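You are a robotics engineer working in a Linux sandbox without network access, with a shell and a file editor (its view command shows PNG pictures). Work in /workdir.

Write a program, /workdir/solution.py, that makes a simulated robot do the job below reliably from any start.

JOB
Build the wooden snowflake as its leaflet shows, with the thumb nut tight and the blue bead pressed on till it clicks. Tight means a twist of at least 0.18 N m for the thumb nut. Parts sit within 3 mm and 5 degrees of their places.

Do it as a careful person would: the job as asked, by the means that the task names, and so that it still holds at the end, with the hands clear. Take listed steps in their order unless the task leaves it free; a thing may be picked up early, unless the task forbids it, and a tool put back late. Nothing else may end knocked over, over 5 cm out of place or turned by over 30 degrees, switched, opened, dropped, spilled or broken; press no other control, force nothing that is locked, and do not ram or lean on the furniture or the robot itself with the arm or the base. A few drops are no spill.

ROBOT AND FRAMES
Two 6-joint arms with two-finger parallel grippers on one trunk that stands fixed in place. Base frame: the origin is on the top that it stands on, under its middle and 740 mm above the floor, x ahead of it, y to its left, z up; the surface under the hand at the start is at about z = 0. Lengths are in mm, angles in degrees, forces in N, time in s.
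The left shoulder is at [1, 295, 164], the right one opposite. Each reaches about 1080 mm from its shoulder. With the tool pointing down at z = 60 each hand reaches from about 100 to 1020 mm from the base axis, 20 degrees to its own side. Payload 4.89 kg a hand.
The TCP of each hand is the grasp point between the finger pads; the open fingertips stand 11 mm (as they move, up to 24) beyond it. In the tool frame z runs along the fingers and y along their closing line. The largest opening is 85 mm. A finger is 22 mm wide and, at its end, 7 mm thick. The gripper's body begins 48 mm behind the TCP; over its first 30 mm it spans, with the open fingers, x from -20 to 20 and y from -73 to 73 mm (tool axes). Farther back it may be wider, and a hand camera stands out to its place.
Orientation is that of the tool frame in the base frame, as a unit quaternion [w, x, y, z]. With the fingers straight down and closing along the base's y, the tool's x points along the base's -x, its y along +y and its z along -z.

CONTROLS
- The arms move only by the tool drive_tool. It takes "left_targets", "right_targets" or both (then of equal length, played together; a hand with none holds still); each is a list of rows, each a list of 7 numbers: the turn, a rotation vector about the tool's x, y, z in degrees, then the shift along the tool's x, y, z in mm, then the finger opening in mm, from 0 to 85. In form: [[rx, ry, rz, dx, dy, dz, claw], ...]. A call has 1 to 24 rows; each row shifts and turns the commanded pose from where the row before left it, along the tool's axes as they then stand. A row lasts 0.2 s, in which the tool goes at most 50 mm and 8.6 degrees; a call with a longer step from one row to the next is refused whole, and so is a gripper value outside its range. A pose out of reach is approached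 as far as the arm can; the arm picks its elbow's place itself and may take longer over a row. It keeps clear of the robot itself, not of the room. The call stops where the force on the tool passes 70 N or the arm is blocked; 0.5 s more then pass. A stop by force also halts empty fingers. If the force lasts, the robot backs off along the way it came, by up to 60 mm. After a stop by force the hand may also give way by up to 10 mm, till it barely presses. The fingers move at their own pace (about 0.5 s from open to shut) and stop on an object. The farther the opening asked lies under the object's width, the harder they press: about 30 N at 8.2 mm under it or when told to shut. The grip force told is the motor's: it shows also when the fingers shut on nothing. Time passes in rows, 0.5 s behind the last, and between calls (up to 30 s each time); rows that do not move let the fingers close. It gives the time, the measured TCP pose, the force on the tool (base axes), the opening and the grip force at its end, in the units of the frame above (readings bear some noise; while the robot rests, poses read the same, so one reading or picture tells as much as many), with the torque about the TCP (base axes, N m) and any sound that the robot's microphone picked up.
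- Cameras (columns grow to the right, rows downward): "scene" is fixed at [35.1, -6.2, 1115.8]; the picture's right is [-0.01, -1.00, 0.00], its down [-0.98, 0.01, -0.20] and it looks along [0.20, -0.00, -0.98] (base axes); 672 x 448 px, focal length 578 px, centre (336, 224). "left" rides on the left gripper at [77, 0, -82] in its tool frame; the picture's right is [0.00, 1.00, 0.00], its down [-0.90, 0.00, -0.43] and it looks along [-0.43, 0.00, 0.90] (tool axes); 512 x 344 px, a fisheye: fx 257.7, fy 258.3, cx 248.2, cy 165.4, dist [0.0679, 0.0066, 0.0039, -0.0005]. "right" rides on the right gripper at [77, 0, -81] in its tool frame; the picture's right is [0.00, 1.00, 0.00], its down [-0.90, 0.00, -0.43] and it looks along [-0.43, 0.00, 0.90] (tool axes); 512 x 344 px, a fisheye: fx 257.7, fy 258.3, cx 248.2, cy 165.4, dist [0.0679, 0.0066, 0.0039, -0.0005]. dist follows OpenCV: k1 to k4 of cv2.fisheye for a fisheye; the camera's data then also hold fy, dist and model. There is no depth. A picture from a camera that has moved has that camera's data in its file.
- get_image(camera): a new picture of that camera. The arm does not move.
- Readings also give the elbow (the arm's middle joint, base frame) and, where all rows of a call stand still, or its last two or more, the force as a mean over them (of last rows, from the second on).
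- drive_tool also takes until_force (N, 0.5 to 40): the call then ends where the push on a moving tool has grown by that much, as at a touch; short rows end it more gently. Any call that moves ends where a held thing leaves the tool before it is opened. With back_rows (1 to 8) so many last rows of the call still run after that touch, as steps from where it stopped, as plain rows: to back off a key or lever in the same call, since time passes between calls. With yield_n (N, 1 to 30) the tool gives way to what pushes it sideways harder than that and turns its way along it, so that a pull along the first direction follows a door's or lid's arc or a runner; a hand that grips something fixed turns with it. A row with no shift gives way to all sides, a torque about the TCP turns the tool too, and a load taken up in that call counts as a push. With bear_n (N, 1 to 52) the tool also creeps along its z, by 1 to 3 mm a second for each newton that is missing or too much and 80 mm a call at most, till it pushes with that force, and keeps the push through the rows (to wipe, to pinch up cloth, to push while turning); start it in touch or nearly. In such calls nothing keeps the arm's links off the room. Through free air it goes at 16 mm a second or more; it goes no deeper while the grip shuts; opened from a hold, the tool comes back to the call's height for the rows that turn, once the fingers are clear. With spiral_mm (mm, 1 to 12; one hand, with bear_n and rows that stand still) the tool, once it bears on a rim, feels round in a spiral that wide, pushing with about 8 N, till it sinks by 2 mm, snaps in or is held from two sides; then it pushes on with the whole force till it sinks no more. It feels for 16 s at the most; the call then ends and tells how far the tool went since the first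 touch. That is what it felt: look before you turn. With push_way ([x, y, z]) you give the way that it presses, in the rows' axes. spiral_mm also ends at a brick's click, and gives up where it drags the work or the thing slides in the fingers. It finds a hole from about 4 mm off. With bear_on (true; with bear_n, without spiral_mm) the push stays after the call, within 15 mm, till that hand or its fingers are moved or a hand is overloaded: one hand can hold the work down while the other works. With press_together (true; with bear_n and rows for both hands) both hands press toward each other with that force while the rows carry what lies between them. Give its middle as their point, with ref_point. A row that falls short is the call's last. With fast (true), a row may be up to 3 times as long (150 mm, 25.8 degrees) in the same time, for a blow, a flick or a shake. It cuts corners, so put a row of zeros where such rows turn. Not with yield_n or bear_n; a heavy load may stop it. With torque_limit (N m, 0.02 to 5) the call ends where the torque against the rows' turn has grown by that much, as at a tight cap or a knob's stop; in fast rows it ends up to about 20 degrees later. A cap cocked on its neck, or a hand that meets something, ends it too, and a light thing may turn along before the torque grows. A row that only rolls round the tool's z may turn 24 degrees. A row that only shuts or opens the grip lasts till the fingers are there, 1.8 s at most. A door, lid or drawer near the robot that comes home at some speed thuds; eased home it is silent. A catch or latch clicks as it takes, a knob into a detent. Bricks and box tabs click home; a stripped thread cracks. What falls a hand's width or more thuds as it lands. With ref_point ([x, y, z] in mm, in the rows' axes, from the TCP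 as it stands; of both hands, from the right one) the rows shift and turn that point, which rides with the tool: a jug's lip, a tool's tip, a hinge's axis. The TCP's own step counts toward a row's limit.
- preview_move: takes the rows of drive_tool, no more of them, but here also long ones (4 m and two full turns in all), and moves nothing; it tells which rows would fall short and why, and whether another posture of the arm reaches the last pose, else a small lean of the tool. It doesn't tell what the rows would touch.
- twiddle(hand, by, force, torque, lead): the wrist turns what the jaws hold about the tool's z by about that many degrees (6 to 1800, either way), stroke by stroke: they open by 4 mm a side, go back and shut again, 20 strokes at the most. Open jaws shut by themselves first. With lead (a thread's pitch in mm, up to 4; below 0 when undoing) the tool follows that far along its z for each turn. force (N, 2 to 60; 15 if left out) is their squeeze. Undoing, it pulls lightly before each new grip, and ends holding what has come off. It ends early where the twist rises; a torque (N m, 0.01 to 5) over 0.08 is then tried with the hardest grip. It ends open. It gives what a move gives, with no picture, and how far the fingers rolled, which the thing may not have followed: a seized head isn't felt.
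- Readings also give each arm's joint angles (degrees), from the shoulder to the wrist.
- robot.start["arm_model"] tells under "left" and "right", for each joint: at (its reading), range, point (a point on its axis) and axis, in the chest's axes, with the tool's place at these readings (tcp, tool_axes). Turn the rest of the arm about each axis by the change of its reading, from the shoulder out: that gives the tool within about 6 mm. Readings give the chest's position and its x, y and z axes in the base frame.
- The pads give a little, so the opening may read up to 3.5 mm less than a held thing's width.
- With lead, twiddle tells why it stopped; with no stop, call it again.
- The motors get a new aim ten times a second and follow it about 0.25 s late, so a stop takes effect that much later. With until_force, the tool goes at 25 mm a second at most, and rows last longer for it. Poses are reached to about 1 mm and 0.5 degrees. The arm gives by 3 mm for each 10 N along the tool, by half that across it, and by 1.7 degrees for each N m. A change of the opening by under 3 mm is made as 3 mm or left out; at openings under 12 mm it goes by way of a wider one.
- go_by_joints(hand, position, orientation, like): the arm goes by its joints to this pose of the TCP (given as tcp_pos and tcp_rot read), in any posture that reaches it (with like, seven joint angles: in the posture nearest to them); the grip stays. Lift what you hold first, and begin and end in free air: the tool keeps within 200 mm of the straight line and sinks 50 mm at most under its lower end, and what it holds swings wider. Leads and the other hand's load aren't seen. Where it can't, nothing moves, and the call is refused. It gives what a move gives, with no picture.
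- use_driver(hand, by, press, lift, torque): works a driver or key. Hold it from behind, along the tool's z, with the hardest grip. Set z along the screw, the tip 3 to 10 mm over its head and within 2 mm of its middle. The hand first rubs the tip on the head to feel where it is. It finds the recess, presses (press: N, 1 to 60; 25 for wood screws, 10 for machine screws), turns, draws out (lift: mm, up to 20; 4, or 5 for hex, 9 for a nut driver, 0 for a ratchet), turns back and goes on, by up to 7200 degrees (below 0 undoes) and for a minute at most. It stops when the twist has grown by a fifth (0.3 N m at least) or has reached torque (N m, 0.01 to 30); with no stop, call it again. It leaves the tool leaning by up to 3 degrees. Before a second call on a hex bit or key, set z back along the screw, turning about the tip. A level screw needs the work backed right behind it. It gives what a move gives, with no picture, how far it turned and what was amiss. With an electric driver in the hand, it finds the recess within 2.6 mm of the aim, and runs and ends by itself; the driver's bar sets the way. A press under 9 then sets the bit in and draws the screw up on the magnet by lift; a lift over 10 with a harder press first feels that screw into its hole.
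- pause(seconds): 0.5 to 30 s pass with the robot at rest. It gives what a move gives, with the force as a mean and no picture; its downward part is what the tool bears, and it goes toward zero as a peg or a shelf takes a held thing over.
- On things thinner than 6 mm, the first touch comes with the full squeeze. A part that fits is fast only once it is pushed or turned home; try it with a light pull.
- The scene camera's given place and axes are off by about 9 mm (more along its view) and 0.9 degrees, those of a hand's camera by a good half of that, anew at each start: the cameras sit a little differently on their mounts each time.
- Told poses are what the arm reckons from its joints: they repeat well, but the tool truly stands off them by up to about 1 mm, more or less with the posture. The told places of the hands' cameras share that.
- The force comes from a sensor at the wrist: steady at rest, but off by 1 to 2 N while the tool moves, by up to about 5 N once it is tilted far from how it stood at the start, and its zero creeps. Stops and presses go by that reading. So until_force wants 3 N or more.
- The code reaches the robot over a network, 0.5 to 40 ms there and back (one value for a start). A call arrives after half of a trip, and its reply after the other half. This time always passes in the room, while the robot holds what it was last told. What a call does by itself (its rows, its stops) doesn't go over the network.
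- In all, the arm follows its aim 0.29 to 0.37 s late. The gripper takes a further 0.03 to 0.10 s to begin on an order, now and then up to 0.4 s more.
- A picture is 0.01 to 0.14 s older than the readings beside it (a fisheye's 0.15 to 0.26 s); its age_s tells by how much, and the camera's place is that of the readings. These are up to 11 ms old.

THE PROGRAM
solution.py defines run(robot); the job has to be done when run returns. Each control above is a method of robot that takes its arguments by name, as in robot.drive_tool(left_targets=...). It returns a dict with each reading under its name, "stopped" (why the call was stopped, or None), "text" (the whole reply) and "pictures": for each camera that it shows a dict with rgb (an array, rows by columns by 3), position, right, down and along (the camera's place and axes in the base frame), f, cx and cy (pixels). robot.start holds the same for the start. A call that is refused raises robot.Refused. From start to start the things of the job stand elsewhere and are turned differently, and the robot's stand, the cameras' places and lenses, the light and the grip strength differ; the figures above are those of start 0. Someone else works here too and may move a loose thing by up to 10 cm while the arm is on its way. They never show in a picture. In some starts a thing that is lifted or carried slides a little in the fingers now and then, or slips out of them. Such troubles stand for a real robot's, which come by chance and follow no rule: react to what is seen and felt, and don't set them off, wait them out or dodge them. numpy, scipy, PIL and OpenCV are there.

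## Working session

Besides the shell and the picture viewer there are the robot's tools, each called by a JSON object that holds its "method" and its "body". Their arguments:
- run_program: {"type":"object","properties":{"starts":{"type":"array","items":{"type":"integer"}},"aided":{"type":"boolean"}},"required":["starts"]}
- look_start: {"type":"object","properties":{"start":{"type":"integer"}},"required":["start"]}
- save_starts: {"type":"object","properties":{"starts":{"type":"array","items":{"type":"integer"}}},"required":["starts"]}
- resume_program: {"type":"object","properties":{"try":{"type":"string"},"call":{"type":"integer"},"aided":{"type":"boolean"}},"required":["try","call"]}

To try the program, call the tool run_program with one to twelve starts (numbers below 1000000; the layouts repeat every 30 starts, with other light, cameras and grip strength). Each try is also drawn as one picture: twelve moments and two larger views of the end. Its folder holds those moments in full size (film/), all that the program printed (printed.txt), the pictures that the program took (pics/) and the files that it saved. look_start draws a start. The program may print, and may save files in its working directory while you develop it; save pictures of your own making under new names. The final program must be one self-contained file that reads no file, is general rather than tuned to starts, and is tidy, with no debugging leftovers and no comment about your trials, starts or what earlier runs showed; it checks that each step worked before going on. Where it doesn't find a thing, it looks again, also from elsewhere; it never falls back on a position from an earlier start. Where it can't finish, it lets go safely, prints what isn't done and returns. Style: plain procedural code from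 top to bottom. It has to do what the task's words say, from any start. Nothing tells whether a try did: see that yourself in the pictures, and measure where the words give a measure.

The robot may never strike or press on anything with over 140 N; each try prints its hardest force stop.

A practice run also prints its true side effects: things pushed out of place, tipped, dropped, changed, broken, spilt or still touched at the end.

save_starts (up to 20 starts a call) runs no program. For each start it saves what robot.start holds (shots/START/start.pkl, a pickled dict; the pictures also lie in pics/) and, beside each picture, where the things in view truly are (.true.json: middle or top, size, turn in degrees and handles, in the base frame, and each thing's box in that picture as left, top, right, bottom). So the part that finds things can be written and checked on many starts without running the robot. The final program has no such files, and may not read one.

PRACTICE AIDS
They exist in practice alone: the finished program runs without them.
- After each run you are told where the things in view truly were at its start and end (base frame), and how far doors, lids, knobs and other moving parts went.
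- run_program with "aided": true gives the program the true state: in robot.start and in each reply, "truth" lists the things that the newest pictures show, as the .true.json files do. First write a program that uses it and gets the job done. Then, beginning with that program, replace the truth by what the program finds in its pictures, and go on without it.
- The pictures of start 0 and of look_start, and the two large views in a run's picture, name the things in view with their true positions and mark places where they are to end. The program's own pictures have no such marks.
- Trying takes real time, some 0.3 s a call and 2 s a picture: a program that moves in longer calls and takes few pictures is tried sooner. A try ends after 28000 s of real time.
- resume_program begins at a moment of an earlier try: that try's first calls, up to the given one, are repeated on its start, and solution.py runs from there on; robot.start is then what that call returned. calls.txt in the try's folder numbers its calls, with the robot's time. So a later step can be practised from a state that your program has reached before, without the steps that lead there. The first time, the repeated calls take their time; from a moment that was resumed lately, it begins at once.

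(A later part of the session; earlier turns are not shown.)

View /workdir/pics/end055.png

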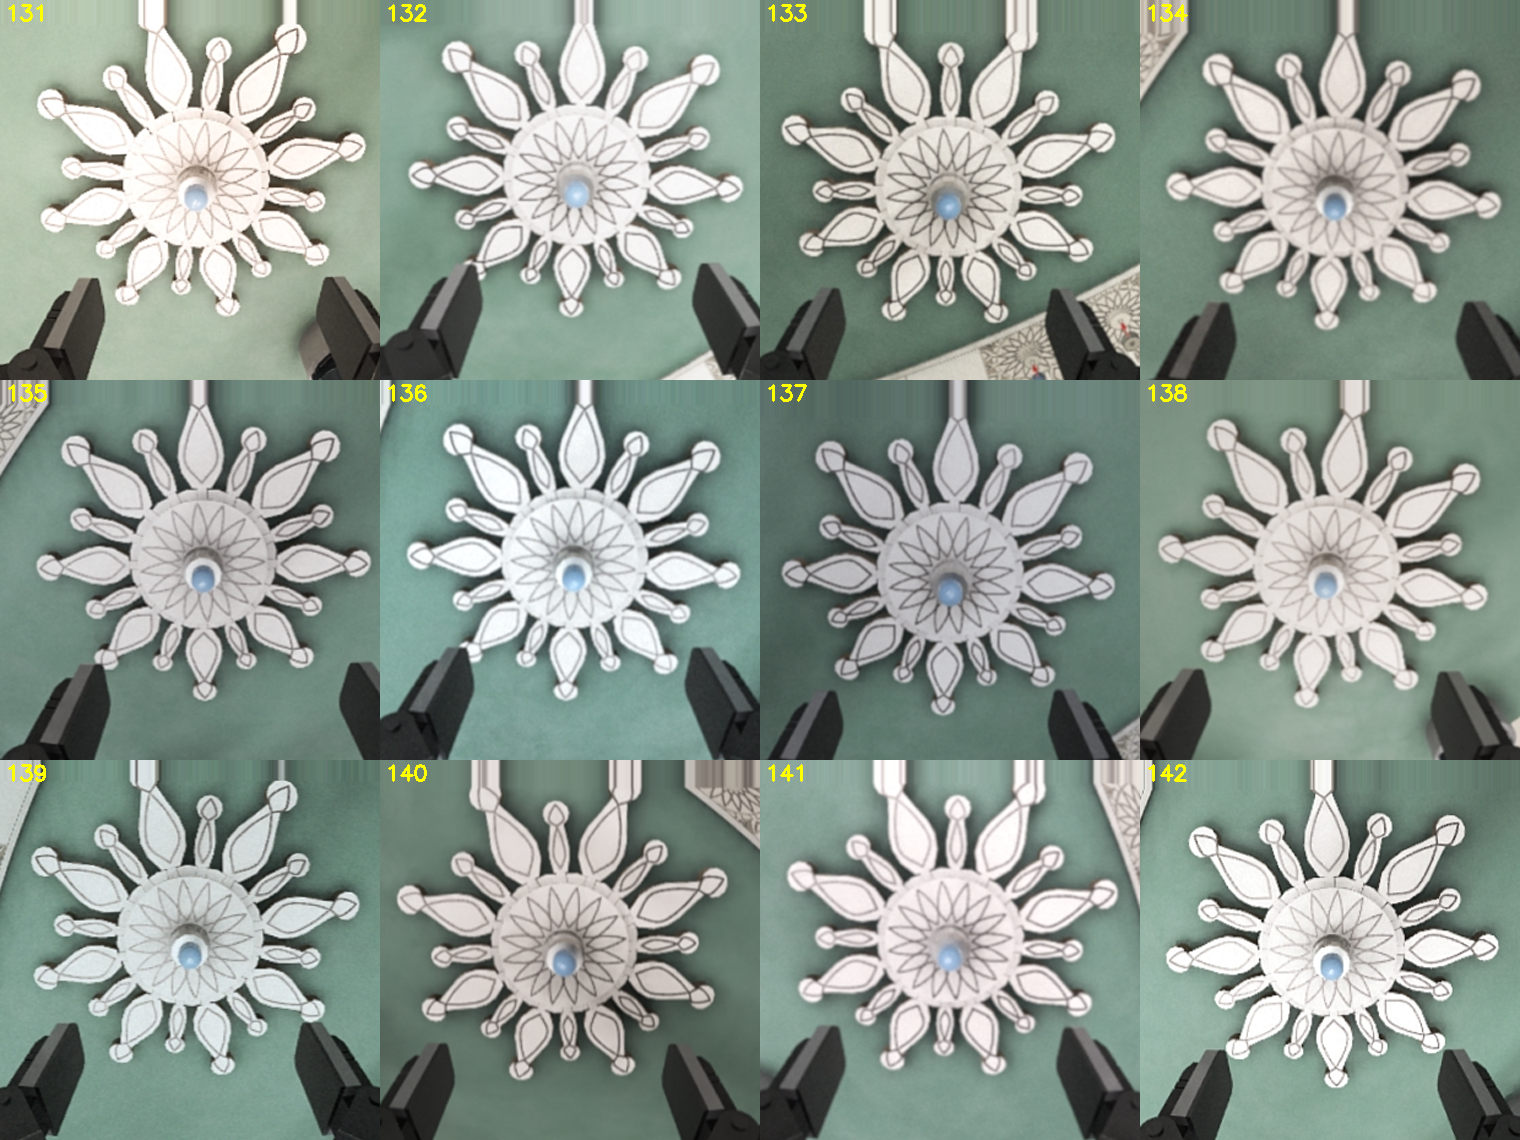

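View /workdir/pics/end055_zoom.png

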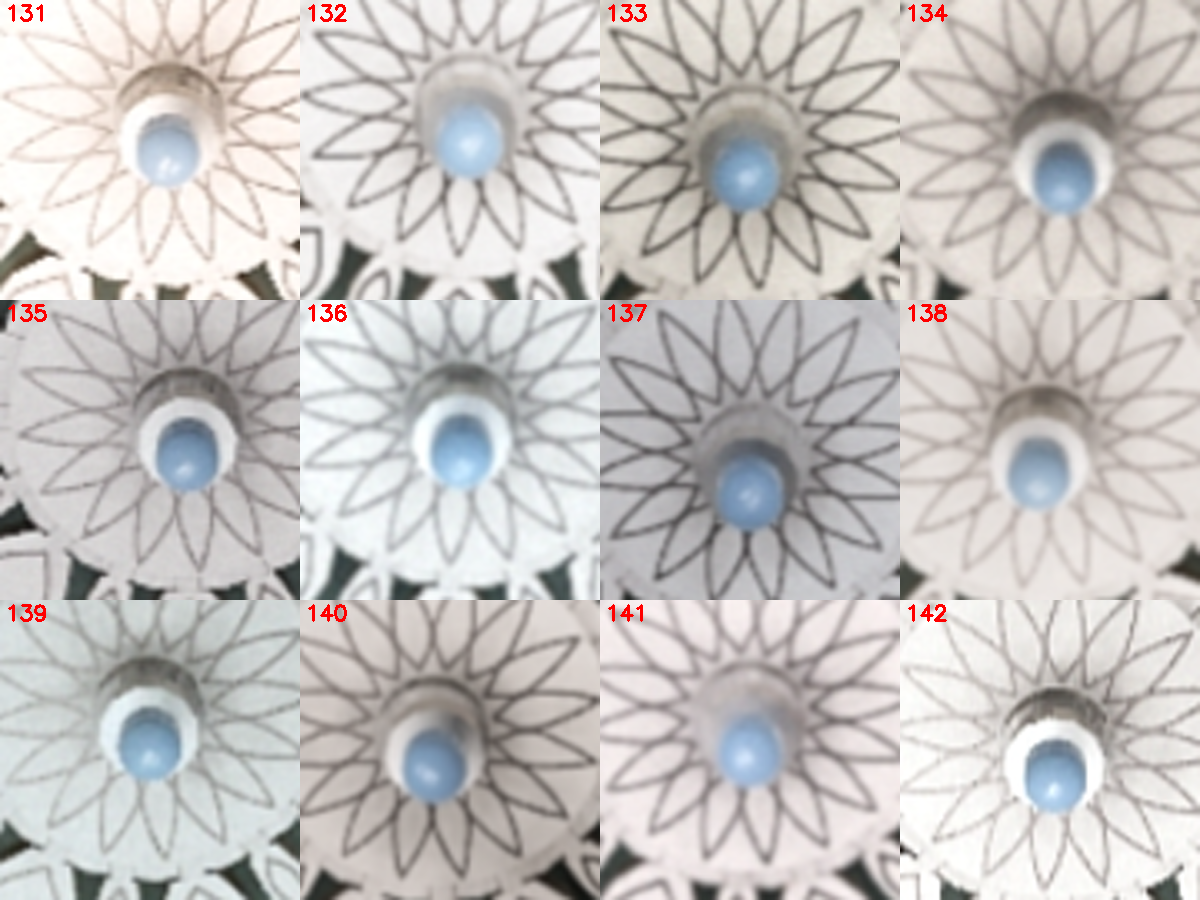

